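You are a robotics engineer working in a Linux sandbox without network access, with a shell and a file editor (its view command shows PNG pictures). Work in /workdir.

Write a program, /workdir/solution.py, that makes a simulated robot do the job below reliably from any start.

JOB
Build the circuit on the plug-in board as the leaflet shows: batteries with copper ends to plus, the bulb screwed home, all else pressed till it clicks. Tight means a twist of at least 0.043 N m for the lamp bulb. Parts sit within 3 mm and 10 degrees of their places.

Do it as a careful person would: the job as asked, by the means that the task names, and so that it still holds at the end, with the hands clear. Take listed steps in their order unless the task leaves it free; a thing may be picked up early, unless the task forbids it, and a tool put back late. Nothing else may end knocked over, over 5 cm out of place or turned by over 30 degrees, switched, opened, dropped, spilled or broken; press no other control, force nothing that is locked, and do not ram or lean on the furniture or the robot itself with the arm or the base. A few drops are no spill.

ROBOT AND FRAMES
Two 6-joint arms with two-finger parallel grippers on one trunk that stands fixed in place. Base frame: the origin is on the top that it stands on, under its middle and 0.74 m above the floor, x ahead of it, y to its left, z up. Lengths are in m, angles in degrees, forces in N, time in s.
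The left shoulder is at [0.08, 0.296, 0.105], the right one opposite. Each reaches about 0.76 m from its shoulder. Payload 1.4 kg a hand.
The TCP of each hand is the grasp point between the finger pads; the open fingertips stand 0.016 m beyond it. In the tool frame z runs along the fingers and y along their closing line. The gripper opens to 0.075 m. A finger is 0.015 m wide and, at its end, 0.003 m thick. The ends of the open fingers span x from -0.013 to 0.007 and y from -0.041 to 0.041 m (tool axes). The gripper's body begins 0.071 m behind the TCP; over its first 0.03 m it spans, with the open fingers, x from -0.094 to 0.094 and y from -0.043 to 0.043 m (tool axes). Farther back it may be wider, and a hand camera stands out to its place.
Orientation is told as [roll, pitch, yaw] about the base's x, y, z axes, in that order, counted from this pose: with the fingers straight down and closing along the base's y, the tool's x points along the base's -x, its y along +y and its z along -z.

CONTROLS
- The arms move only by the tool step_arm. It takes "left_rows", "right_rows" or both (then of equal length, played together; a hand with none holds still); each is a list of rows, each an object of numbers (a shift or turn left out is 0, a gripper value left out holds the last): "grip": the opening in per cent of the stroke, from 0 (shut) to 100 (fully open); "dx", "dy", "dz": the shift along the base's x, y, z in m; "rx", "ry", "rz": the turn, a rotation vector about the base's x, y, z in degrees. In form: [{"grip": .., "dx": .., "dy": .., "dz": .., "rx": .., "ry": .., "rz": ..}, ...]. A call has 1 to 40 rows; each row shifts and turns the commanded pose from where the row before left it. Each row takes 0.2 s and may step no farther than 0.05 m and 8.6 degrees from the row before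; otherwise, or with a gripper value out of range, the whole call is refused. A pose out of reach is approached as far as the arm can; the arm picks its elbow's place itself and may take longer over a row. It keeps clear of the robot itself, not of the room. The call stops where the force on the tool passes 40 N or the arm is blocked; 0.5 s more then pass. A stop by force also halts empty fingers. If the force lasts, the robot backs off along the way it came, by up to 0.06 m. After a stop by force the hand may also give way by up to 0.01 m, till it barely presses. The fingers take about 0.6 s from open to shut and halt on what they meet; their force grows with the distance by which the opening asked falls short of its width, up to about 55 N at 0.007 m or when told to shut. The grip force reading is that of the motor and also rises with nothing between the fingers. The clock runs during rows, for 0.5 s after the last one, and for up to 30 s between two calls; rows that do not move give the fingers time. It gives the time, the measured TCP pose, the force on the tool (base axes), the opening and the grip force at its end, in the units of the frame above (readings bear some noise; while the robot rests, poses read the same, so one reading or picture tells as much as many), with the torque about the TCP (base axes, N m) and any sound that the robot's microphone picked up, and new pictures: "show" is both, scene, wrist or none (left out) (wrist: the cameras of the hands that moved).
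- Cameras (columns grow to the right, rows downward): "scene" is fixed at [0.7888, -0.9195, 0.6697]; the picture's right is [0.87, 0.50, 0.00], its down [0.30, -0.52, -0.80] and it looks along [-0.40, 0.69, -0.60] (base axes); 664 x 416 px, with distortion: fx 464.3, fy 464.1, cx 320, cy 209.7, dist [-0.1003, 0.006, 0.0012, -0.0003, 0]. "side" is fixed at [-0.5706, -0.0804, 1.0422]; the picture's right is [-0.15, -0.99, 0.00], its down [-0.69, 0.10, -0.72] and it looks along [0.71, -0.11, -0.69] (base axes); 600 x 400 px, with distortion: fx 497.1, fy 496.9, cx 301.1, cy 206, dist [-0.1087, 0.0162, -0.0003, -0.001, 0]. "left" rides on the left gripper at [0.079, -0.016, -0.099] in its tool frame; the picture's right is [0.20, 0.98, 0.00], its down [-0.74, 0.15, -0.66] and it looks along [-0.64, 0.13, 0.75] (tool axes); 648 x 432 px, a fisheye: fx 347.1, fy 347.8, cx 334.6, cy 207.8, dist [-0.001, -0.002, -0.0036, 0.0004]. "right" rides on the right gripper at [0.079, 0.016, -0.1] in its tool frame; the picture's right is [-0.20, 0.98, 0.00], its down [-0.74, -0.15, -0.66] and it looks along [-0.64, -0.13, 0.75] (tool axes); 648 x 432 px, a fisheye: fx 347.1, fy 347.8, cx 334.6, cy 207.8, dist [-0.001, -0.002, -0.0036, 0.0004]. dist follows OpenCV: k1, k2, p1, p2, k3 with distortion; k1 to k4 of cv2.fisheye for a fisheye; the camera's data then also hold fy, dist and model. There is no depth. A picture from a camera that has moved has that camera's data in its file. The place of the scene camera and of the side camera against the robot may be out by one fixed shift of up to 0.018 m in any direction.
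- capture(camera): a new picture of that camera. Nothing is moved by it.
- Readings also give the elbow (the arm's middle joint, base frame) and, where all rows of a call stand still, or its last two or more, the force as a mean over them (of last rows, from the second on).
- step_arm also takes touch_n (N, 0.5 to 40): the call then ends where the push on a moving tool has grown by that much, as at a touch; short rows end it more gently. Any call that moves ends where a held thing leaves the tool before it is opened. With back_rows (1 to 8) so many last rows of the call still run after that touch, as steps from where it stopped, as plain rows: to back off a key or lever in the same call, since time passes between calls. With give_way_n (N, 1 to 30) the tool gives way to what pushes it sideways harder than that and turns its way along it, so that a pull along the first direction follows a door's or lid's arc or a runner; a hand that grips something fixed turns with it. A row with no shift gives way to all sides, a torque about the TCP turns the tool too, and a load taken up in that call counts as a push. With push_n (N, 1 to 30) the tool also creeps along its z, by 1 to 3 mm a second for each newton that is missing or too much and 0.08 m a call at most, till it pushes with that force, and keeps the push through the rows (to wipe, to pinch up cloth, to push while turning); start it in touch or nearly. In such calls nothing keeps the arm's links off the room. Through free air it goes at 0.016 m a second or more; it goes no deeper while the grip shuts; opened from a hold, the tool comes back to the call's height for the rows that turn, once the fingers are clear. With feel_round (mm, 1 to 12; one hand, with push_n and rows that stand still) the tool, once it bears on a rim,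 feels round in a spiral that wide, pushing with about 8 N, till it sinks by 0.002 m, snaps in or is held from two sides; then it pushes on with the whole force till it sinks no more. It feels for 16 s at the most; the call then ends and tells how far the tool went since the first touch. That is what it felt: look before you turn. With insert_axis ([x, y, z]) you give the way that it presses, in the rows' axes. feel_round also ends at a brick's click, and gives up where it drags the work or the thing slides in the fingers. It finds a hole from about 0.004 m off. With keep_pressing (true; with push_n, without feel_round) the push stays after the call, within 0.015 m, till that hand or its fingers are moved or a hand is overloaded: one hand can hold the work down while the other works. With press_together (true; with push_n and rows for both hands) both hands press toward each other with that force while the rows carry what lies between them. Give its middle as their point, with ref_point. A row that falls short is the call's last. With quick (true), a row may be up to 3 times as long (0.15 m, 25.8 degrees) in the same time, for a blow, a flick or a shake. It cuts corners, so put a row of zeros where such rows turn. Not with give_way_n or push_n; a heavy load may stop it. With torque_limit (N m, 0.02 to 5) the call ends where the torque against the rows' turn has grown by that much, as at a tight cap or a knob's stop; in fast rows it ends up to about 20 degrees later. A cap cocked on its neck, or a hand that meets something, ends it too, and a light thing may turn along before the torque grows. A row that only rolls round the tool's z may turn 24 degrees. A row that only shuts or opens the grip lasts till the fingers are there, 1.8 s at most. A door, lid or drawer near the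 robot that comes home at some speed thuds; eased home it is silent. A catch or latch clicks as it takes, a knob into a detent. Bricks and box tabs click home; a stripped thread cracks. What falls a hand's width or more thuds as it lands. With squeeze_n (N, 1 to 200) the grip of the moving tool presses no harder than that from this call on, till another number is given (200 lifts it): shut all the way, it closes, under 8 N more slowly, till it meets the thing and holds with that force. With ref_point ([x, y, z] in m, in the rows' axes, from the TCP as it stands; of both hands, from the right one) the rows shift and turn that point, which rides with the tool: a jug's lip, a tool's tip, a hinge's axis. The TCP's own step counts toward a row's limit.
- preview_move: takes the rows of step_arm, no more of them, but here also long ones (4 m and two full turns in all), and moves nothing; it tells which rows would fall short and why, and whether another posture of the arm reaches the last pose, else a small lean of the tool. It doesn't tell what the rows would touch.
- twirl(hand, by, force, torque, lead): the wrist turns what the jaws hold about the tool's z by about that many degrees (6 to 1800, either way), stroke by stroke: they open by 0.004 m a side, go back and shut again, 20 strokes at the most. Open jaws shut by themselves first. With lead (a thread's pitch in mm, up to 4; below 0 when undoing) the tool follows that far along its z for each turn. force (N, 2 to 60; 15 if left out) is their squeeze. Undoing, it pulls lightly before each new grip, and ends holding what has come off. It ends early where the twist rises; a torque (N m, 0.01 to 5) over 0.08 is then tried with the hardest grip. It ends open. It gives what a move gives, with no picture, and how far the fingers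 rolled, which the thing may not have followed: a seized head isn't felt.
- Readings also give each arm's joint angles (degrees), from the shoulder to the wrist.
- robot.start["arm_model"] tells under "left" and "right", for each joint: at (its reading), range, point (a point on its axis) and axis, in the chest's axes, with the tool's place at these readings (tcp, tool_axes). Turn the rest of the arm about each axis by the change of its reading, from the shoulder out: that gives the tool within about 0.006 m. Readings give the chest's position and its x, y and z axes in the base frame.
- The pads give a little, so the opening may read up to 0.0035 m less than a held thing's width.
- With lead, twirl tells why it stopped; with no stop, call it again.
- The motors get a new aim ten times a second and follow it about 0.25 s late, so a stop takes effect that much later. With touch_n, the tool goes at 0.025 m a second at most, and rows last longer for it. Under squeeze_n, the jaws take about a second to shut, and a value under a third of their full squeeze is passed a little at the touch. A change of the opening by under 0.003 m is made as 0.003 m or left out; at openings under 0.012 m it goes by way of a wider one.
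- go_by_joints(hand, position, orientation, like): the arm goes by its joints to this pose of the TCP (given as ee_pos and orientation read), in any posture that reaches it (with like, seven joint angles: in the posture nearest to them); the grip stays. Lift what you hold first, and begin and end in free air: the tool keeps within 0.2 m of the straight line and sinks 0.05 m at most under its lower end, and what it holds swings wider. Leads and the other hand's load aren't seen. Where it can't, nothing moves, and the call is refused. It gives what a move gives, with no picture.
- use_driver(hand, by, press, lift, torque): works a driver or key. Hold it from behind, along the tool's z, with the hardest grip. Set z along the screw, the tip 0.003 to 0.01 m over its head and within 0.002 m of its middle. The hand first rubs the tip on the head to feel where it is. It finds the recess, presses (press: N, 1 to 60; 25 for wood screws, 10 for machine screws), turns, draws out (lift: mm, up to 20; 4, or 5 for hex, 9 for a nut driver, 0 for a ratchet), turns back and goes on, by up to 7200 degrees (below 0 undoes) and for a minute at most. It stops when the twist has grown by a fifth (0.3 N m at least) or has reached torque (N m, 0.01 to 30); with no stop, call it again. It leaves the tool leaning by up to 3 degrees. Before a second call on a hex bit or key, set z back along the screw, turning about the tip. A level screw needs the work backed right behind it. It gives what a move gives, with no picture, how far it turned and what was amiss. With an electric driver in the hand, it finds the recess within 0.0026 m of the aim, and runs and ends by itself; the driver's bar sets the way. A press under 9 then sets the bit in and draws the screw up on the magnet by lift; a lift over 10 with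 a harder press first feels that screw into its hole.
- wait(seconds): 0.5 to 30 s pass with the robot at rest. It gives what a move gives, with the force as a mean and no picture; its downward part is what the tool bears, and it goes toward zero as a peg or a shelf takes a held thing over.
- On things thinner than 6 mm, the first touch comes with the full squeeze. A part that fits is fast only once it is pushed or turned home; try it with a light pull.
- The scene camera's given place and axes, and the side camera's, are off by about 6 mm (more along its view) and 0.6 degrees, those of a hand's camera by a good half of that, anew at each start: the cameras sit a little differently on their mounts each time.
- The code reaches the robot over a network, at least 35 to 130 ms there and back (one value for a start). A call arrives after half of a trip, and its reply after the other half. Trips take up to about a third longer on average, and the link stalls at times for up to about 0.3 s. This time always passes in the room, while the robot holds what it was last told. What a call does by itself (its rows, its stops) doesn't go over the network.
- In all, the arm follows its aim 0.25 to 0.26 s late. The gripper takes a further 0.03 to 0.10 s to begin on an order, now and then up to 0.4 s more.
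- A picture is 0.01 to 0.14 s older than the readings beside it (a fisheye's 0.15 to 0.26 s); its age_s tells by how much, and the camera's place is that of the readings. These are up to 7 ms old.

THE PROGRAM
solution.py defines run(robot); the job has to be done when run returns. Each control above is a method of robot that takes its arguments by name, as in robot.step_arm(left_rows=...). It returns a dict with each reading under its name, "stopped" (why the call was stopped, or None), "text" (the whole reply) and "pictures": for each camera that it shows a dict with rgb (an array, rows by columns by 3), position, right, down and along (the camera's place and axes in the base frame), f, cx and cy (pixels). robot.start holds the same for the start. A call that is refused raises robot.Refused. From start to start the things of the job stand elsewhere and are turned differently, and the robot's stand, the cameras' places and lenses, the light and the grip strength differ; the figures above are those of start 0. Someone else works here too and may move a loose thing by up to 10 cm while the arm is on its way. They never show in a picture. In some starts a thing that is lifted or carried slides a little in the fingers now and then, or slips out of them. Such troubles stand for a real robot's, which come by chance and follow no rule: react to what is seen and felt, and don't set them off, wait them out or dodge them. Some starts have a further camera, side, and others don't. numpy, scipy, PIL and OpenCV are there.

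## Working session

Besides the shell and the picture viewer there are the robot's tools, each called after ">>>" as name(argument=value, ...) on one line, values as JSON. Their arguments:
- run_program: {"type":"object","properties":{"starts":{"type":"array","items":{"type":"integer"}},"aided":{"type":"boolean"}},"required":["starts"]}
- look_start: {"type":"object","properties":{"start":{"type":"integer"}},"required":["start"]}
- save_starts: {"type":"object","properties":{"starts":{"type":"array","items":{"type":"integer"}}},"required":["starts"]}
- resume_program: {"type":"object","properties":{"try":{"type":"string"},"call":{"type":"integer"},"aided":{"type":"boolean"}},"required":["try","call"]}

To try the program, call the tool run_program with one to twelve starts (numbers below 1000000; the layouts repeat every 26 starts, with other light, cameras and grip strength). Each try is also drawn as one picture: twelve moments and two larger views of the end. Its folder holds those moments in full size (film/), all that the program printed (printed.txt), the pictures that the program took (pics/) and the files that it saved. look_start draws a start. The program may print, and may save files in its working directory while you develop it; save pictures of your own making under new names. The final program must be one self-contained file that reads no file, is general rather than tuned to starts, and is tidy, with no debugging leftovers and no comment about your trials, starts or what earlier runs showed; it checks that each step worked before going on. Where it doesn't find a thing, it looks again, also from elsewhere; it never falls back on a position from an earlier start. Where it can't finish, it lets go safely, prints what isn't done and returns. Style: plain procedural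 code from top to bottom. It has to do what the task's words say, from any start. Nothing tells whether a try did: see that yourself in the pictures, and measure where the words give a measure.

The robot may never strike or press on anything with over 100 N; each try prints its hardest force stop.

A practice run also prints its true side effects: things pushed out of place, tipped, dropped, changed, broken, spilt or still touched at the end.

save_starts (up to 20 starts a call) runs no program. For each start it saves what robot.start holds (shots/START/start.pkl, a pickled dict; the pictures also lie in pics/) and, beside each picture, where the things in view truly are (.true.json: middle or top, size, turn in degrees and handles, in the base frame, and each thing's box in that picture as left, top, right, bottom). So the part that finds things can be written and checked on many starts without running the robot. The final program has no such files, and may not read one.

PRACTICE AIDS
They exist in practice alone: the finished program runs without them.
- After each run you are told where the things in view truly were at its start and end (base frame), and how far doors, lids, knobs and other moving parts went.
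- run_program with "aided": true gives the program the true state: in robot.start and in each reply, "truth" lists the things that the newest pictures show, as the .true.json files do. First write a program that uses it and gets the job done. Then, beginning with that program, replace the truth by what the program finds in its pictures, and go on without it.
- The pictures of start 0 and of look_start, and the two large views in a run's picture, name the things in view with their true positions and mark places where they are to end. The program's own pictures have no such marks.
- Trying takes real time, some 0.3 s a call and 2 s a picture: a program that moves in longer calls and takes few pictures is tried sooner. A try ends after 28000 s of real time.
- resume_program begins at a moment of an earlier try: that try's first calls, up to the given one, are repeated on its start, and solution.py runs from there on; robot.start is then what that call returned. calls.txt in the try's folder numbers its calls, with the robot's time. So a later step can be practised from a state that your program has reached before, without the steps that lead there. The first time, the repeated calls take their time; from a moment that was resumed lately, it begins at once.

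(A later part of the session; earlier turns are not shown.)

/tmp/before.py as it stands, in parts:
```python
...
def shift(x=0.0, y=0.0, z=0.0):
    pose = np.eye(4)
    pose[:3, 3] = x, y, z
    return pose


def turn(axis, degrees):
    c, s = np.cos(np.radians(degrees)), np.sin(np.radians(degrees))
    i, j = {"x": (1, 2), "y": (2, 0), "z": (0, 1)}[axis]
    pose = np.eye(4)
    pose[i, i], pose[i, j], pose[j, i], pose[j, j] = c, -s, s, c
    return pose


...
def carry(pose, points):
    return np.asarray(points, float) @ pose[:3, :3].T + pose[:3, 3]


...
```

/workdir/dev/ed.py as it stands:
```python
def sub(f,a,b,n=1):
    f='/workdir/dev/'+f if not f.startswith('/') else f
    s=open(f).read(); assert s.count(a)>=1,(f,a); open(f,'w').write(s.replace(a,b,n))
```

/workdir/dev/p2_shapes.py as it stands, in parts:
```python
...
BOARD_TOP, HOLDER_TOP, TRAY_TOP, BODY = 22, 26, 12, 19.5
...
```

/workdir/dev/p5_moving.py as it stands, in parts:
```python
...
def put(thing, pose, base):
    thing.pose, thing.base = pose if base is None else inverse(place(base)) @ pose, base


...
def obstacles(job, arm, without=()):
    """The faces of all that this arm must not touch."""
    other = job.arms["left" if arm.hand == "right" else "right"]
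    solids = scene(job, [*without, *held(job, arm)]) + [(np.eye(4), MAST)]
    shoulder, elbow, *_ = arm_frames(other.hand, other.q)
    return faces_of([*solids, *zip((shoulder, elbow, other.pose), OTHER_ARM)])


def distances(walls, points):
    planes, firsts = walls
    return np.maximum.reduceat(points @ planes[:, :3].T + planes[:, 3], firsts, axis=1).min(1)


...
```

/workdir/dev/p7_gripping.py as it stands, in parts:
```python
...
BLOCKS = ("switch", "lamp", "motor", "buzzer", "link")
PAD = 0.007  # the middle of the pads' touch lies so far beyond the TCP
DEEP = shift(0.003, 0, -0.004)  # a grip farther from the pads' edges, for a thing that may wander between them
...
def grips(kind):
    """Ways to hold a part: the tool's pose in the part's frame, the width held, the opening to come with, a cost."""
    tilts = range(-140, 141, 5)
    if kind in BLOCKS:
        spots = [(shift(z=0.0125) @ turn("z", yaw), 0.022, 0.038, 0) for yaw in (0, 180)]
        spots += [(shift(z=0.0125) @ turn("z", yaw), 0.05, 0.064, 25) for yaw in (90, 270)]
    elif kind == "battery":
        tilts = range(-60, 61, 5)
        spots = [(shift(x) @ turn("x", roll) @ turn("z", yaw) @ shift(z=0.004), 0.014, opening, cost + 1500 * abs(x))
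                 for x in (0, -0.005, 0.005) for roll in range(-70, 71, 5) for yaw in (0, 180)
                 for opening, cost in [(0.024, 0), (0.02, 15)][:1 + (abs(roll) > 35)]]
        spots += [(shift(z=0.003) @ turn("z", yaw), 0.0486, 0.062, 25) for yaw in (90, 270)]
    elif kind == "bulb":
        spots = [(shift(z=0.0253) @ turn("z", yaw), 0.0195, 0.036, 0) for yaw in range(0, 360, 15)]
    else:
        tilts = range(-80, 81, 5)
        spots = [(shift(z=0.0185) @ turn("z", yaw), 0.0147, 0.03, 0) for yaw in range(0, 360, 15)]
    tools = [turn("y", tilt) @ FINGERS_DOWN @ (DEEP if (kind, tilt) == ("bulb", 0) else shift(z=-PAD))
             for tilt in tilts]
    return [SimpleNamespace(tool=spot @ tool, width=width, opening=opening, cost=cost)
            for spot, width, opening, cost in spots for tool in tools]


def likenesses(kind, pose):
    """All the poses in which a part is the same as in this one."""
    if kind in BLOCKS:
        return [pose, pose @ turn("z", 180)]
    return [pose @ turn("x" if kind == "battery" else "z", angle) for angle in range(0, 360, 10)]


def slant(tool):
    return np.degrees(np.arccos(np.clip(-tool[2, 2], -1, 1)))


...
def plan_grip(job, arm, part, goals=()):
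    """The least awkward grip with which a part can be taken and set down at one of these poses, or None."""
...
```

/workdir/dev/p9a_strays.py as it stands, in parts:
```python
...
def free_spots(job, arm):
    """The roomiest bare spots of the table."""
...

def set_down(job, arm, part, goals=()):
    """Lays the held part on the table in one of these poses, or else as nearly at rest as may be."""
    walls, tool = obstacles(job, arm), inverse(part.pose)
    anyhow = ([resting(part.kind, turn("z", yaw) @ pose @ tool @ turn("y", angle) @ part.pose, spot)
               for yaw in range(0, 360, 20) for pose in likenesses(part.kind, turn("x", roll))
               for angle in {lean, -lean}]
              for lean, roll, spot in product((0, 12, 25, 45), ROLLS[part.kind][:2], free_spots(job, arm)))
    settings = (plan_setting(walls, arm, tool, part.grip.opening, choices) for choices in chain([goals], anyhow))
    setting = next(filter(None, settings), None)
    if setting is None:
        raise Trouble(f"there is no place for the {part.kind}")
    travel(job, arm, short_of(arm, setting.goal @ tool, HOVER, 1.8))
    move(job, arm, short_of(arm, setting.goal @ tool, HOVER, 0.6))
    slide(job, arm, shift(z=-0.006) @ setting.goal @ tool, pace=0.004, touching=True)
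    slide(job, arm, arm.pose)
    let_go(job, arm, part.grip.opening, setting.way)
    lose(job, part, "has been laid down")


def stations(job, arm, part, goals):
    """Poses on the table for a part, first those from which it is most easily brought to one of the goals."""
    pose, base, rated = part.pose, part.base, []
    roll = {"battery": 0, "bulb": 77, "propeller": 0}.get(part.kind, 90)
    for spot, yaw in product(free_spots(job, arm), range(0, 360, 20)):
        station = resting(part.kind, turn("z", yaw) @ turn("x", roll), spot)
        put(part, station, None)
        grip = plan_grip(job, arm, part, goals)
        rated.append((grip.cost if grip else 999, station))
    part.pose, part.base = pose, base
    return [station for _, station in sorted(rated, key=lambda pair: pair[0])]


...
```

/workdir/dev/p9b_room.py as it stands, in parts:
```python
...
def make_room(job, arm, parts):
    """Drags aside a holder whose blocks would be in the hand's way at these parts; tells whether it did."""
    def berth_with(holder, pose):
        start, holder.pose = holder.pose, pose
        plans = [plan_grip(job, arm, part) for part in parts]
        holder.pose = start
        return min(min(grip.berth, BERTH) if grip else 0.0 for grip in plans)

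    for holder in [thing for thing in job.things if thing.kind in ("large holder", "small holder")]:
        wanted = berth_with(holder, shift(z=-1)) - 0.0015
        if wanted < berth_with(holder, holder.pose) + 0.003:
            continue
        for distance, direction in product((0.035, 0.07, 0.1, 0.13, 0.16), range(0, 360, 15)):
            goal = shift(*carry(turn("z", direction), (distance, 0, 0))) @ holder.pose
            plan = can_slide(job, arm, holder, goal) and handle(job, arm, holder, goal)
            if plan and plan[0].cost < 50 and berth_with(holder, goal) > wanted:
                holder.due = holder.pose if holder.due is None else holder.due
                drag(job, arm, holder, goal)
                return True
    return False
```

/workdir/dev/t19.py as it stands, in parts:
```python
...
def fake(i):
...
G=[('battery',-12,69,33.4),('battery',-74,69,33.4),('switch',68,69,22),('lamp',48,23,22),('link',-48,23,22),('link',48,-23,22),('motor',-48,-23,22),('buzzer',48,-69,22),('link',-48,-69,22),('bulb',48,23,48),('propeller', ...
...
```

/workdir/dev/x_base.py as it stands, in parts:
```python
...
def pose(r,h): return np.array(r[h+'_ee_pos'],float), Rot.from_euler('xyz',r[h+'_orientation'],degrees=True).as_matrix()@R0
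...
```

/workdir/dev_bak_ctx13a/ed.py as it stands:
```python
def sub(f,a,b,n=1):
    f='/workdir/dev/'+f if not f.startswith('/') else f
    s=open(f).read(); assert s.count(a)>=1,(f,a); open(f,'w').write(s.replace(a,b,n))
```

```bash
cd /workdir/dev; cp p9a_strays.py /tmp/p9a_old.py; cp p7_gripping.py /tmp/p7_old.py; python - <<'E'
from ed import sub
sub('p9a_strays.py','''def set_down(job, arm, part, goals=()):''','''def raised_spots(job, arm, part):
    """The bare spots on the block holders, where the hand can lean farther than on the table."""
    spots = []
    for holder in [thing for thing in job.things if thing.kind in BLOCK_HOLDERS]:
        points = carry(holder.pose, [(x, y, HOLDER_TOP / 1000) for x in (-0.035, 0.035) for y in (-0.035, 0.035)])
        spots += list(points[distances(obstacles(job, arm, [holder, part]), points + (0, 0, 0.01)) > 0.035])
    return spots


def set_down(job, arm, part, goals=()):''')
sub('p9a_strays.py','''    for spot, yaw in product(free_spots(job, arm), range(0, 360, 20)):
''','''    spots = free_spots(job, arm) + (raised_spots(job, arm, part) if part.kind in BLOCKS else [])
    for spot, yaw in product(spots, range(0, 360, 20)):
''')
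sub('p7_gripping.py','''PAD = 0.007 ''','''BLOCK_HOLDERS = ("large holder", "small holder")
PAD = 0.007 ''')
sub('p9b_room.py','if thing.kind in ("large holder", "small holder")]','if thing.kind in BLOCK_HOLDERS]')
sub('p7_gripping.py','''        spots += [(shift(z=0.0125) @ turn("z", yaw), 0.05, 0.064, 25) for yaw in (90, 270)]
''','''        spots += [(shift(0, y, 0.0125) @ turn("z", yaw), 0.05, 0.064, 25 + 1500 * abs(y))
                  for y in (0, -0.005, 0.005) for yaw in (90, 270)]
''')
E
cat > t97.py <<'E'
# is there a station from which a lying block can be taken to its seat?
from t19 import *
for i in map(int,sys.argv[1].split(',')):
    job,arm=fake(i); s='%2d'%i; t0=time.time()
    for n,(k,*g) in enumerate(G[:9]):
        g=job.board.pose@shift(*np.array(g)/1e3); p=[p for p in job.things if p.kind==k and not p.home][0]
        if n in eval(sys.argv[2]):
            put(p,shift(z=-1),None); goals=likenesses(k,g); st=stations(job,arm,p,goals); c=[]
            for x in st[:12]:
                put(p,x,None); gr=plan_grip(job,arm,p,goals)
                if gr: c.append((gr.cost,x[2,3]>.03,slant(x@gr.tool),gr.berth*1e3))
            s+=' | %s n%2d '%(k[:2],len(c))+('c%3.0f up%d sl%2.0f b%2.0f'%min(c) if c else '-'*17)
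        put(p,g,job.board); p.home=True
    print(s,'%.0fs'%(time.time()-t0),flush=True)
E
export OMP_NUM_THREADS=1; (timeout 570 python t97.py 0,2,7,14 2,4,8 > /tmp/a0 & timeout 570 python t97.py 13,16,18,24 2,4,8 > /tmp/a1; wait); sort -n /tmp/a0 /tmp/a1
```

```text
 0 | sw n12 c 96 up1 sl45 b20 | li n12 c 95 up1 sl45 b20 | li n12 c 93 up1 sl40 b17 134s
 2 | sw n12 c 96 up1 sl45 b20 | li n12 c 95 up1 sl45 b20 | li n12 c 90 up0 sl35 b18 143s
 7 | sw n12 c 96 up1 sl45 b20 | li n12 c 95 up1 sl45 b20 | li n12 c103 up1 sl50 b26 136s
13 | sw n12 c121 up1 sl50 b26 | li n12 c 95 up1 sl45 b20 | li n12 c 91 up0 sl35 b18 146s
14 | sw n12 c 95 up1 sl45 b20 | li n12 c 95 up1 sl45 b20 | li n12 c128 up1 sl55 b 6 156s
16 | sw n11 c 95 up1 sl45 b20 | li n12 c 95 up1 sl45 b20 | li n12 c 92 up1 sl35 b18 152s
18 | sw n12 c 96 up1 sl45 b20 | li n12 c 95 up1 sl45 b20 | li n12 c 91 up0 sl35 b18 158s
```

```bash
cd /workdir/dev && ls && wc -l p[0-9]*_*.py
```

```text
__pycache__
ba.py
build.sh
build2.sh
cal6.py
cam.py
drop.py
drop.txt
dv.py
e1.py
e10.py
e11.py
e12.py
e2.py
e20.py
e3.py
e4.py
e5.py
e6.py
e7.py
e8.py
e9.py
ebase.py
ed.py
em.py
fv.py
inj.py
kin.py
nn.sh
p1_geometry.py
p2_shapes.py
p3_vision.py
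p4_finding.py
p5_moving.py
p6_looking.py
p7_gripping.py
p8_handling.py
p9a_strays.py
p9b_room.py
p9c_job.py
resume.py
resume.txt
t1.py
t10.py
t11.py
t12.py
t13.py
t14.py
t15.py
t16.py
t17.py
t18.py
t19.py
t2.py
t20.py
t21.py
t22.py
t23.py
t24.py
t25.py
t26.py
t27.py
t28.py
t29.py
t3.py
t30.py
t31.py
t32.py
t33.py
t34.py
t35.py
t36.py
t37.py
t38.py
t39.py
t4.py
t40.py
t41.py
t42.py
t43.py
t44.py
t45.py
t46.py
t47.py
t48.py
t49.py
t5.py
t50.py
t51.py
t52.py
t53.py
t54.py
t55.py
t56.py
t57.py
t58.py
t59.py
t6.py
t60.py
t61.py
t62.py
t63.py
t64.py
t65.py
t66.py
t67.py
t68.py
t69.py
t7.py
t70.py
t71.py
t72.py
t73.py
t74.py
t75.py
t76.py
t77.py
t78.py
t79.py
t8.py
t80.py
t81.py
t82.py
t83.py
t84.py
t85.py
t86.py
t87.py
t88.py
t89.py
t9.py
t90.py
t91.py
t92.py
t93.py
t94.py
t95.py
t96.py
t97.py
tail.py
v.py
wraps.py
x_base.py
x_two.py
  136 p1_geometry.py
  130 p2_shapes.py
  210 p3_vision.py
  121 p4_finding.py
  298 p5_moving.py
  335 p6_looking.py
  117 p7_gripping.py
  269 p8_handling.py
  167 p9a_strays.py
   73 p9b_room.py
  135 p9c_job.py
 1991 total
```

```bash
cd /workdir/dev && cat p9a_strays.py p9c_job.py
```

```text
# ---------------------------------------------------------------- parts that have gone astray

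ASTRAY = spread(12, 12, 3, 12, 12, 20)
ROLLS = {"battery": [0], "bulb": [77, 0], "propeller": [0, 30, 130, 180],
         **dict.fromkeys(BLOCKS, [0, 55, 90, 135, 180])}  # the angles about its x at which a part can rest


def resting(kind, attitude, spot):
    """The pose in which a part that is turned like this rests on a spot."""
    corners = corners_of(kind, attitude)
    return shift(*spot - np.r_[(corners.min(0) + corners.max(0))[:2] / 2, corners[:, 2].min()]) @ attitude


def patches(job, arm, view, kind, near):
    """Spots where the picture shows a part's colour that no known thing accounts for, the likeliest first."""
    colour, eye = SHAPES[kind][0].colour, view.pose[:3, 3]
    pixels = np.stack(np.meshgrid(*(np.arange(side) for side in view.size)), -1)[::2, ::2]
    lines = sight_lines(view, pixels)
    distance, seen = cast(eye, lines, [*scene(job), *view.hand])
    distance = np.minimum(distance, eye[2] / np.maximum(-lines[:, 2], 1e-3))
    reachable = np.linalg.norm((eye + lines * distance[:, None] - arm_foot(arm.hand))[:, :2], axis=1) < 0.82
    alike = (likeness(TONES, colour) > 0.05) & ~np.isin(NAMES, ("table", "wood", "white")) | (np.array(NAMES) == "hand")
    known = cv2.dilate(np.uint8(alike[seen] | ~reachable).reshape(pixels.shape[:2]), np.ones((5, 5), np.uint8))
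    background = tone(cv2.medianBlur(np.uint8(view.rgb), 151 if view.fisheye else 41))
    odd = np.linalg.norm(view.tone - background, axis=2) > 0.025
    warm = view.tone[..., 2] > 0.012 if colour == "glass" else True
    mask = np.uint8((odd & warm & (likeness(view.tone, colour) > 0.1))[::2, ::2] & (known == 0))
    mask = cv2.morphologyEx(mask, cv2.MORPH_OPEN, np.ones((3, 3) if view.fisheye else (2, 2), np.uint8))
    _, _, statistics, middles = cv2.connectedComponentsWithStats(mask)
    usual, spots = np.prod(np.sort(np.ptp(SHAPES[kind][0].corners, axis=0))[1:]), []
    for area, middle in zip(statistics[1:, cv2.CC_STAT_AREA], middles[1:]):
        ground = ground_under(job, on_level(view, 2 * middle, 0.03))
        point = on_level(view, 2 * middle, ground + 0.01)
        size = np.log(area * (2 * np.linalg.norm(point - eye) / view.focal[0]) ** 2 / usual)
        if -2 < size < 1.6:
            spots.append((abs(size) + 4 * np.linalg.norm((point - near)[:2]), point - (0, 0, 0.01)))
    return [spot for _, spot in sorted(spots, key=lambda pair: pair[0])]


def sighted(job, view, part, doubt):
    """The fit of a part near where it is thought to be, if the picture bears it out."""
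    found = refit_part(job, view, part, shift(*corners_of(part.kind, place(part)).mean(0)), doubt)
    clear = found.count > 30 and found.share > 0.55 and found.colour > (0.3 if found.share > 0.7 else 0.55)
    return found if clear and not overlaps(job, part.kind, found.pose) else None


def explanations(job, view, part, spot, seat):
    """The poses near a spot that suit the picture, each with its base: lying in any way, or in the holder or seat."""
    attitudes = [turn("x", roll) for roll in ROLLS[part.kind]] + [turn("y", 90)] * (part.kind in BLOCKS)
    guesses = [(resting(part.kind, turn("z", yaw) @ attitude, spot), None, ASTRAY)
               for attitude in attitudes for yaw in range(0, 360, 30)]
    guesses += [(shift(z=height) @ seat @ turn("z", yaw), job.board, SEATED) for height in (0.001, 0.005)
                for yaw in (range(0, 120, 10) if part.kind == "propeller" else [0])]
    for part.pose, part.base, doubt in guesses + [(*part.origin, CLOSE)]:
        if np.linalg.norm((place(part)[:3, 3] - spot)[:2]) < 0.04 and (found := sighted(job, view, part, doubt)):
            yield found, part.base


def identify(job, arm, part, spot, seat):
    """Looks at a spot from two sides; tells whether the part is there."""
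    postures, fits, agreed = vantages(job, arm, spot)[:16], [], []
    for view in views_from(job, arm, postures[:1]):
        if in_picture(view, project(view, job.board.pose[:3, 3]), 60):
            follow(job, view, job.board)
        fits = [entry for point in patches(job, arm, view, part.kind, spot)[:2]
                for entry in explanations(job, view, part, point, seat)]
    postures.sort(key=lambda q: -apart(tool_pose(arm.hand, q) @ arm.mount, arm.read @ arm.mount)[0])
    for view in islice(views_from(job, arm, postures), 2 if fits else 0):
        for first, base in fits:
            put(part, first.pose, base)
            if second := sighted(job, view, part, LYING):
                agreed.append(((merit(first) + merit(second)) * (1 if base is None else 1.2), second.pose, base))
        if agreed:
            put(part, *max(agreed, key=lambda entry: entry[0])[1:])
            part.seated = part.base is job.board
            return True
    return False


def find_part(job, arm, part, seat):
    """Searches for a part, first where it was last seen and then all over the table."""
    near, visited = place(part)[:3, 3] * (1, 1, 0) + (0, 0, 0.02), []
    for view in search_views(job, arm, near):
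        for spot in patches(job, arm, view, part.kind, near)[:4]:
            if all(np.linalg.norm(spot - other) > 0.015 for other in visited):
                visited.append(spot)
                if identify(job, arm, part, spot, seat):
                    job.things.append(part)
                    return
    put(part, shift(*near), None)
    raise Trouble(f"the {part.kind} can't be found")


def on_table(job, points):
    """How far points lie within the space between the things and the robot, where the table is sure to be."""
    corners = [corners_of(thing.kind, place(thing))[:, :2] for thing in job.things if thing.kind in SEATS]
    hull = ConvexHull(np.vstack(corners + [arm_foot(hand)[:2] for hand in SIDE])).equations
    return -(points[:, :2] @ hull[:, :2].T + hull[:, 2]).max(1)


def free_spots(job, arm):
    """The roomiest bare spots of the table."""
    walls, points, spots = obstacles(job, arm), np.pad(TABLE[::3, ::3].reshape(-1, 2), ((0, 0), (0, 1))), []
    room = np.min([distances(walls, points + (0, 0, z)) for z in (0.005, 0.07, 0.14)], axis=0)
    inside = 0.045 + on_table(job, points)
    radius = np.linalg.norm((points - arm_foot(arm.hand))[:, :2], axis=1)
    score = np.minimum(room, 0.1) - 0.3 * np.maximum(abs(radius - 0.32) - 0.08, 0) - (np.minimum(room, inside) < 0.04)
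    while len(spots) < 5 and (not spots or score.max() > -0.5):
        spots.append(points[score.argmax()])
        score[np.linalg.norm(points - spots[-1], axis=1) < 0.07] = -2
    return spots


def raised_spots(job, arm, part):
    """The bare spots on the block holders, where the hand can lean farther than on the table."""
    spots = []
    for holder in [thing for thing in job.things if thing.kind in BLOCK_HOLDERS]:
        points = carry(holder.pose, [(x, y, HOLDER_TOP / 1000) for x in (-0.035, 0.035) for y in (-0.035, 0.035)])
        spots += list(points[distances(obstacles(job, arm, [holder, part]), points + (0, 0, 0.01)) > 0.035])
    return spots


def set_down(job, arm, part, goals=()):
    """Lays the held part on the table in one of these poses, or else as nearly at rest as may be."""
    walls, tool = obstacles(job, arm), inverse(part.pose)
    anyhow = ([resting(part.kind, turn("z", yaw) @ pose @ tool @ turn("y", angle) @ part.pose, spot)
               for yaw in range(0, 360, 20) for pose in likenesses(part.kind, turn("x", roll))
               for angle in {lean, -lean}]
              for lean, roll, spot in product((0, 12, 25, 45), ROLLS[part.kind][:2], free_spots(job, arm)))
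    settings = (plan_setting(walls, arm, tool, part.grip.opening, choices) for choices in chain([goals], anyhow))
    setting = next(filter(None, settings), None)
    if setting is None:
        raise Trouble(f"there is no place for the {part.kind}")
    travel(job, arm, short_of(arm, setting.goal @ tool, HOVER, 1.8))
    move(job, arm, short_of(arm, setting.goal @ tool, HOVER, 0.6))
    slide(job, arm, shift(z=-0.006) @ setting.goal @ tool, pace=0.004, touching=True)
    slide(job, arm, arm.pose)
    let_go(job, arm, part.grip.opening, setting.way)
    lose(job, part, "has been laid down")


def stations(job, arm, part, goals):
    """Poses on the table for a part, first those from which it is most easily brought to one of the goals."""
    pose, base, rated = part.pose, part.base, []
    roll = {"battery": 0, "bulb": 77, "propeller": 0}.get(part.kind, 90)
    spots = free_spots(job, arm) + (raised_spots(job, arm, part) if part.kind in BLOCKS else [])
    for spot, yaw in product(spots, range(0, 360, 20)):
        station = resting(part.kind, turn("z", yaw) @ turn("x", roll), spot)
        put(part, station, None)
        grip = plan_grip(job, arm, part, goals)
        rated.append((grip.cost if grip else 999, station))
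    part.pose, part.base = pose, base
    return [station for _, station in sorted(rated, key=lambda pair: pair[0])]


def turn_over(job, arm, part, goals):
    """Lays a part that can't be taken straight to its seat on a free spot, in a pose that is closer to that."""
    for station in stations(job, arm, part, goals) if plan_grip(job, arm, part) else ():
        choices = likenesses(part.kind, station)
        if grip := plan_grip(job, arm, part, choices):
            take(job, arm, part, grip)
            lift(job, arm)
            return set_down(job, arm, part, choices)
    root(part).sure = False
    raise Trouble(f"the {part.kind} can't be gripped")


# ---------------------------------------------------------------- the job

# The leaflet's steps, each with the part's place on the board and its height over the board's top when home (mm).
STEPS = [("battery", -12, 69, 11.4), ("battery", -74, 69, 11.4),
         ("switch", 68, 69, 0),
         ("lamp", 48, 23, 0), ("link", -48, 23, 0),
         ("link", 48, -23, 0), ("motor", -48, -23, 0),
         ("buzzer", 48, -69, 0), ("link", -48, -69, 0),
         ("bulb", 48, 23, 21),
         ("propeller", -48, -23, 47)]


def fetch(job, arm, kind, seat):
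    """Takes a part of this kind, a seated or stray one before those in the holders; None if other work came first."""
    for thing in job.things:
        if thing.due is not None and kind != "battery":
            return put_back(job, arm, thing)
    parts = [thing for thing in job.things if thing.kind == kind and not thing.home]
    parts = [part for part in parts if part.seated] or [part for part in parts if part.base is None] or parts
    if not parts:
        raise Trouble(f"there is no {kind}")
    for stand in [root(part) for part in parts]:
        if not stand.sure and stand.kind in SEATS:
            inspect(job, arm, stand)
    goals = likenesses(kind, job.board.pose @ seat)
    grip, part = best_plan(job, arm, parts, goals)
    if kind == "battery" and cramped(kind, grip):
        grip, part = best_plan(job, arm, parts)
        if cramped(kind, grip) and make_room(job, arm, parts):
            return None
    if grip is None:
        return turn_over(job, arm, part, goals)
    take(job, arm, part, grip)
    if not part.seated:
        lift(job, arm)
    return part


def advance(job, arm, kind, seat):
    """Takes a part as far toward its seat as one grip allows; gives the part if it is home."""
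    part = held(job, arm)[0] if held(job, arm) else fetch(job, arm, kind, seat)
    if part is None:
        return None
    regripped = part.seated
    if not part.seated:
        if not job.board.sure:
            inspect(job, arm, job.board)
        goals = likenesses(kind, job.board.pose @ seat)
        setting = plan_setting(obstacles(job, arm), arm, inverse(part.pose), part.grip.opening, goals)
        if cramped(kind, setting) or part.askew:
            return set_down(job, arm, part)
        part.grip.way = setting.way
        insert(job, arm, part, inverse(job.board.pose) @ setting.goal)
    if kind == "bulb":
        part.home = screw_home(job, arm, part, seat)
    elif part.presses >= 2 and comes_out(job, arm):
        part.seated, part.askew = False, kind == "battery"
        lift(job, arm)
        raise Trouble(f"the {kind} didn't click and has been taken out")
    elif slant(arm.pose) < 14 or regripped:
        part.presses += 1
        part.home = press_home(job, arm, part, seat) or part.presses > 4  # by then it has stood three pulls
    else:
        slide(job, arm, arm.pose)
    leave_in_seat(job, arm, part, seat)
    watch(job, arm, part)
    return part if part.home else None


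def install(job, arm, kind, seat):
    """Gets a part home, whatever happens on the way."""
    job.sounds, troubles = "", []
    for _ in range(30):
        try:
            while job.lost:
                find_part(job, arm, job.lost[0], seat)
                job.lost.pop(0)
            if part := advance(job, arm, kind, seat):
                return part
        except (Trouble, job.robot.Refused) as trouble:
            troubles.append(str(trouble))
            if troubles.count(str(trouble)) > 4:
                raise
            print(f"{trouble}; trying again")
    raise Trouble(f"the {kind} doesn't go home")


def has_come_loose(job, view, part, seat):
    """Tells whether a picture shows that a part isn't home any more."""
    found = refit_part(job, view, part, shift(*place(part)[:3, 3]), SEATED)
    if absent(job, view, part, found):
        lose(job, part, "is gone")
    elif found.count > 60 and found.share > 0.6 and height_over(job, seat, found.pose) > 0.003:
        put(part, found.pose, job.board)
        part.home = False
    return not part.home


def withdraw(job, arm):
    """Lays down what the hand still holds, and takes the hand clear of everything."""
    for part in held(job, arm):
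        if not part.seated:
            with suppress(Trouble, job.robot.Refused):
                set_down(job, arm, part)
    for part in held(job, arm):
        with suppress(Trouble, job.robot.Refused):
            if not part.seated:
                play(job, arm, [{"dz": -0.01}] * 30, touch_n=8)
            let_go(job, arm, part.grip.opening, part.grip.way)
    with suppress(Trouble, job.robot.Refused):
        move(job, arm, *route(job, arm, raised_posture(arm)) or [arm.q - (0, 12, 0, 0, 0, 0)], pace=0.04)


def run(robot):
    """Works through the steps, looks the board over, and does again what has come loose."""
    job, done = new_job(robot), {}
    seats = [shift(x / 1000, y / 1000, (BOARD_TOP + z) / 1000) for _, x, y, z in STEPS]
    try:
        arm = survey(job)
        for _ in range(2):
            for step, (kind, *_) in enumerate(STEPS):
                if step not in done:
                    done[step] = install(job, arm, kind, seats[step])
            view = inspect(job, arm, job.board)
            done = {step: part for step, part in done.items() if not has_come_loose(job, view, part, seats[step])}
            if len(done) == len(STEPS):
                break
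    except Exception as trouble:  # whatever ends the work, the hands still have to be taken clear
        print(f"Giving up: {trouble}.")
    for arm in job.arms.values():
        withdraw(job, arm)
    undone = [f"{kind} at ({x}, {y}) mm" for step, (kind, x, y, _) in enumerate(STEPS) if step not in done]
    print("Not done: " + ", ".join(undone) + "." if undone else "The circuit is built.")
```

```bash
cd /workdir/dev && cat inj.py drop.py resume.py resume.txt drop.txt build2.sh; cat p7_gripping.py
```

```text
INJ = {0: (-0.005, 0, 0.0055), 1: (0.005, 0, 0.0055), 2: (0.003, 0, 0.0055)}
_insert = insert
def insert(job, arm, part, goal):
    if job.step in INJ:
        note('INJECT'); goal = shift(*INJ.pop(job.step)) @ goal
    _insert(job, arm, part, goal)


DROP = eval(open('/workdir/dev/drop.txt').read())
_travel = travel
def travel(job, arm, goal):
    if held(job, arm) and DROP.get(job.step) and goal is not None:
        modes = DROP[job.step]; mode = modes.pop(0); path = route(job, arm, goal)
        if mode == 'mid': move(job, arm, (arm.q + path[0]) / 2 if len(path) == 1 else path[0], pace=0.04)
        if mode == 'hover': move(job, arm, *path, pace=0.04)
        note('DROP', mode, arm.pose[:3, 3] * 1e3)
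        job.robot.step_arm(**{arm.hand + '_rows': [{'grip': 60}, {}]})
        play(job, arm, [{'dz': 0.01}, {'grip': 0}])
    _travel(job, arm, goal)


def run(robot):
    """dev: goes on from a checkpoint named in resume.txt; second word = last step"""
    path, *rest = open('/workdir/dev/resume.txt').read().split()
    if path == '-':
        job = new_job(robot); arm = survey(job); job.board.sure = True; first = 0
    else:
        job = restore(robot, path); arm = max(job.arms.values(), key=lambda a: len(a.sightings)); first = getattr(job, 'step', 0)
        job.lost = getattr(job, 'lost', []); job.board.sure = True
        for a in job.arms.values(): a.gains = getattr(a, 'gains', np.ones(3))
        for t in job.things:
            for k, v in dict(sure=False, home=False, seated=False, presses=0, origin=(t.pose, t.base), failed=[], due=None).items():
                if not hasattr(t, k): setattr(t, k, v)
    job.step = first - 1
    for kind, x, y, z in STEPS[first:int(rest[0]) + 1]:
        install(job, arm, kind, shift(x / 1000, y / 1000, (BOARD_TOP + z) / 1000))
    job.step += 1; checkpoint(job, 'end')
    travel(job, arm, raised_posture(arm))
041_start484/cp_step0.pkl 2
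{0:['mid'],1:['hover'],2:['lift'],3:['mid'],4:['hover']}
#!/bin/bash
cd /workdir/dev; cat p[0-9]*_*.py resume.py drop.py tail.py > ../solution.py; python -m py_compile ../solution.py


# ---------------------------------------------------------------- choosing a grip

BLOCKS = ("switch", "lamp", "motor", "buzzer", "link")
BLOCK_HOLDERS = ("large holder", "small holder")
PAD = 0.007  # the middle of the pads' touch lies so far beyond the TCP
DEEP = shift(0.003, 0, -0.004)  # a grip farther from the pads' edges, for a thing that may wander between them
BRUSH = 0.004  # open fingertips may be aimed so far into the top that a part lies on
BERTH = 0.015  # the room that the hand's body and its camera should have
HOPELESS = 260  # the cost from which a plan is given up
LEAD_IN = np.array([0.5, 0, 0, 0, 0.7, 0.7])  # joints that hardly turn come from one side, which takes up their play


def grips(kind):
    """Ways to hold a part: the tool's pose in the part's frame, the width held, the opening to come with, a cost."""
    tilts = range(-140, 141, 5)
    if kind in BLOCKS:
        spots = [(shift(z=0.0125) @ turn("z", yaw), 0.022, 0.038, 0) for yaw in (0, 180)]
        spots += [(shift(0, y, 0.0125) @ turn("z", yaw), 0.05, 0.064, 25 + 1500 * abs(y))
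                  for y in (0, -0.005, 0.005) for yaw in (90, 270)]
    elif kind == "battery":
        tilts = range(-60, 61, 5)
        spots = [(shift(x) @ turn("x", roll) @ turn("z", yaw) @ shift(z=0.004), 0.014, opening, cost + 1500 * abs(x))
                 for x in (0, -0.005, 0.005) for roll in range(-70, 71, 5) for yaw in (0, 180)
                 for opening, cost in [(0.024, 0), (0.02, 15)][:1 + (abs(roll) > 35)]]
        spots += [(shift(z=0.003) @ turn("z", yaw), 0.0486, 0.062, 25) for yaw in (90, 270)]
    elif kind == "bulb":
        spots = [(shift(z=0.0253) @ turn("z", yaw), 0.0195, 0.036, 0) for yaw in range(0, 360, 15)]
    else:
        tilts = range(-80, 81, 5)
        spots = [(shift(z=0.0185) @ turn("z", yaw), 0.0147, 0.03, 0) for yaw in range(0, 360, 15)]
    tools = [turn("y", tilt) @ FINGERS_DOWN @ (DEEP if (kind, tilt) == ("bulb", 0) else shift(z=-PAD))
             for tilt in tilts]
    return [SimpleNamespace(tool=spot @ tool, width=width, opening=opening, cost=cost)
            for spot, width, opening, cost in spots for tool in tools]


def likenesses(kind, pose):
    """All the poses in which a part is the same as in this one."""
    if kind in BLOCKS:
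        return [pose, pose @ turn("z", 180)]
    return [pose @ turn("x" if kind == "battery" else "z", angle) for angle in range(0, 360, 10)]


def slant(tool):
    return np.degrees(np.arccos(np.clip(-tool[2, 2], -1, 1)))


def short_of(arm, tool, way, share):
    """The posture so many times the way back from a pose."""
    q = posture(arm, shift(*(way * share)) @ tool, -2.0)
    return None if q is None else q + LEAD_IN * share


def approach(walls, arm, tool, opening, lift):
    """The way by which the open fingers best come to a pose that the tool can be lifted from, and its cost."""
    q, best = posture(arm, tool), None
    if q is None or posture(arm, shift(z=lift) @ tool, 0.0) is None:
        return None
    there = rooms(walls, arm, q, opening, grace=BRUSH)
    for back in (-tool[:3, 2], tool[:3, :3] @ (tool[2, :3] * (1, 0, 1))) if there[0] > 0.0005 else ():
        way = back * 0.03 / max(back[2], 0.5 * np.linalg.norm(back))
        postures = [short_of(arm, tool, way, share) for share in (0.3, 0.7, 1.4)]
        if any(other is None for other in postures):
            continue
        least, berth = np.min([there] + [rooms(walls, arm, other, opening, grace=BRUSH) for other in postures], axis=0)
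        margin = np.minimum(np.array([q, *postures]) - JOINT_LOW, JOINT_HIGH - np.array([q, *postures])).min()
        cost = (slant(tool) + 2 * max(0, 6 - margin) + max(0, 42 - q[2]) + abs(q[5]) / 30
                + 5000 * max(0, 0.006 - least) + 4000 * max(0, BERTH - berth))
        if least > 0.0005 and (best is None or cost < best.cost - 1):
            best = SimpleNamespace(way=way, cost=cost, berth=berth)
    return best


def plan_setting(walls, arm, tool, opening, goals, limit=HOPELESS):
    """Of several poses for a part that is held with the tool at this pose in its frame, the least awkward."""
    best = None
    for goal in sorted(goals, key=lambda goal: slant(goal @ tool)):
        if slant(goal @ tool) > min(65, limit):
            break
        setting = approach(walls, arm, goal @ tool, opening, 0.035)
        if setting and setting.cost < limit:
            best, setting.goal, limit = setting, goal, setting.cost
    return best


def plan_grip(job, arm, part, goals=()):
    """The least awkward grip with which a part can be taken and set down at one of these poses, or None."""
    put(part, max(likenesses(part.kind, place(part)), key=lambda pose: round(pose[2, 2], 3)), part.base)
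    walls, start, best, limit = obstacles(job, arm, [part]), place(part), None, HOPELESS
    for grip in sorted(grips(part.kind), key=lambda grip: slant(start @ grip.tool) + grip.cost):
        tool = start @ grip.tool
        if slant(tool) + grip.cost > min(100, limit):
            break
        if any(distance < 0.004 and angle < 9 for distance, angle in (apart(tool, other) for other in part.failed)):
            continue
        taking = approach(walls, arm, tool, grip.opening, 0.012)
        cost, setting = limit if taking is None else grip.cost + taking.cost, taking
        if cost < limit and goals:
            setting = plan_setting(walls, arm, grip.tool, grip.opening, goals, 2 * (limit - cost))
            cost = limit if setting is None else cost + setting.cost / 2
        if cost < limit:
            grip.way, grip.berth, grip.cost = taking.way, min(taking.berth, setting.berth), cost
            best, limit = grip, cost
    return best


def best_plan(job, arm, parts, goals=()):
    """The best grip on any of these parts, or None, and that part."""
    plans = [(grip, part) for part in parts if (grip := plan_grip(job, arm, part, goals))]
    return min(plans, key=lambda plan: plan[0].cost, default=(None, parts[0]))


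def cramped(kind, plan):
    """Tells whether a plan is missing, or is one for a battery that leaves the hand little room."""
    return plan is None or kind == "battery" and plan.berth < 0.01
```

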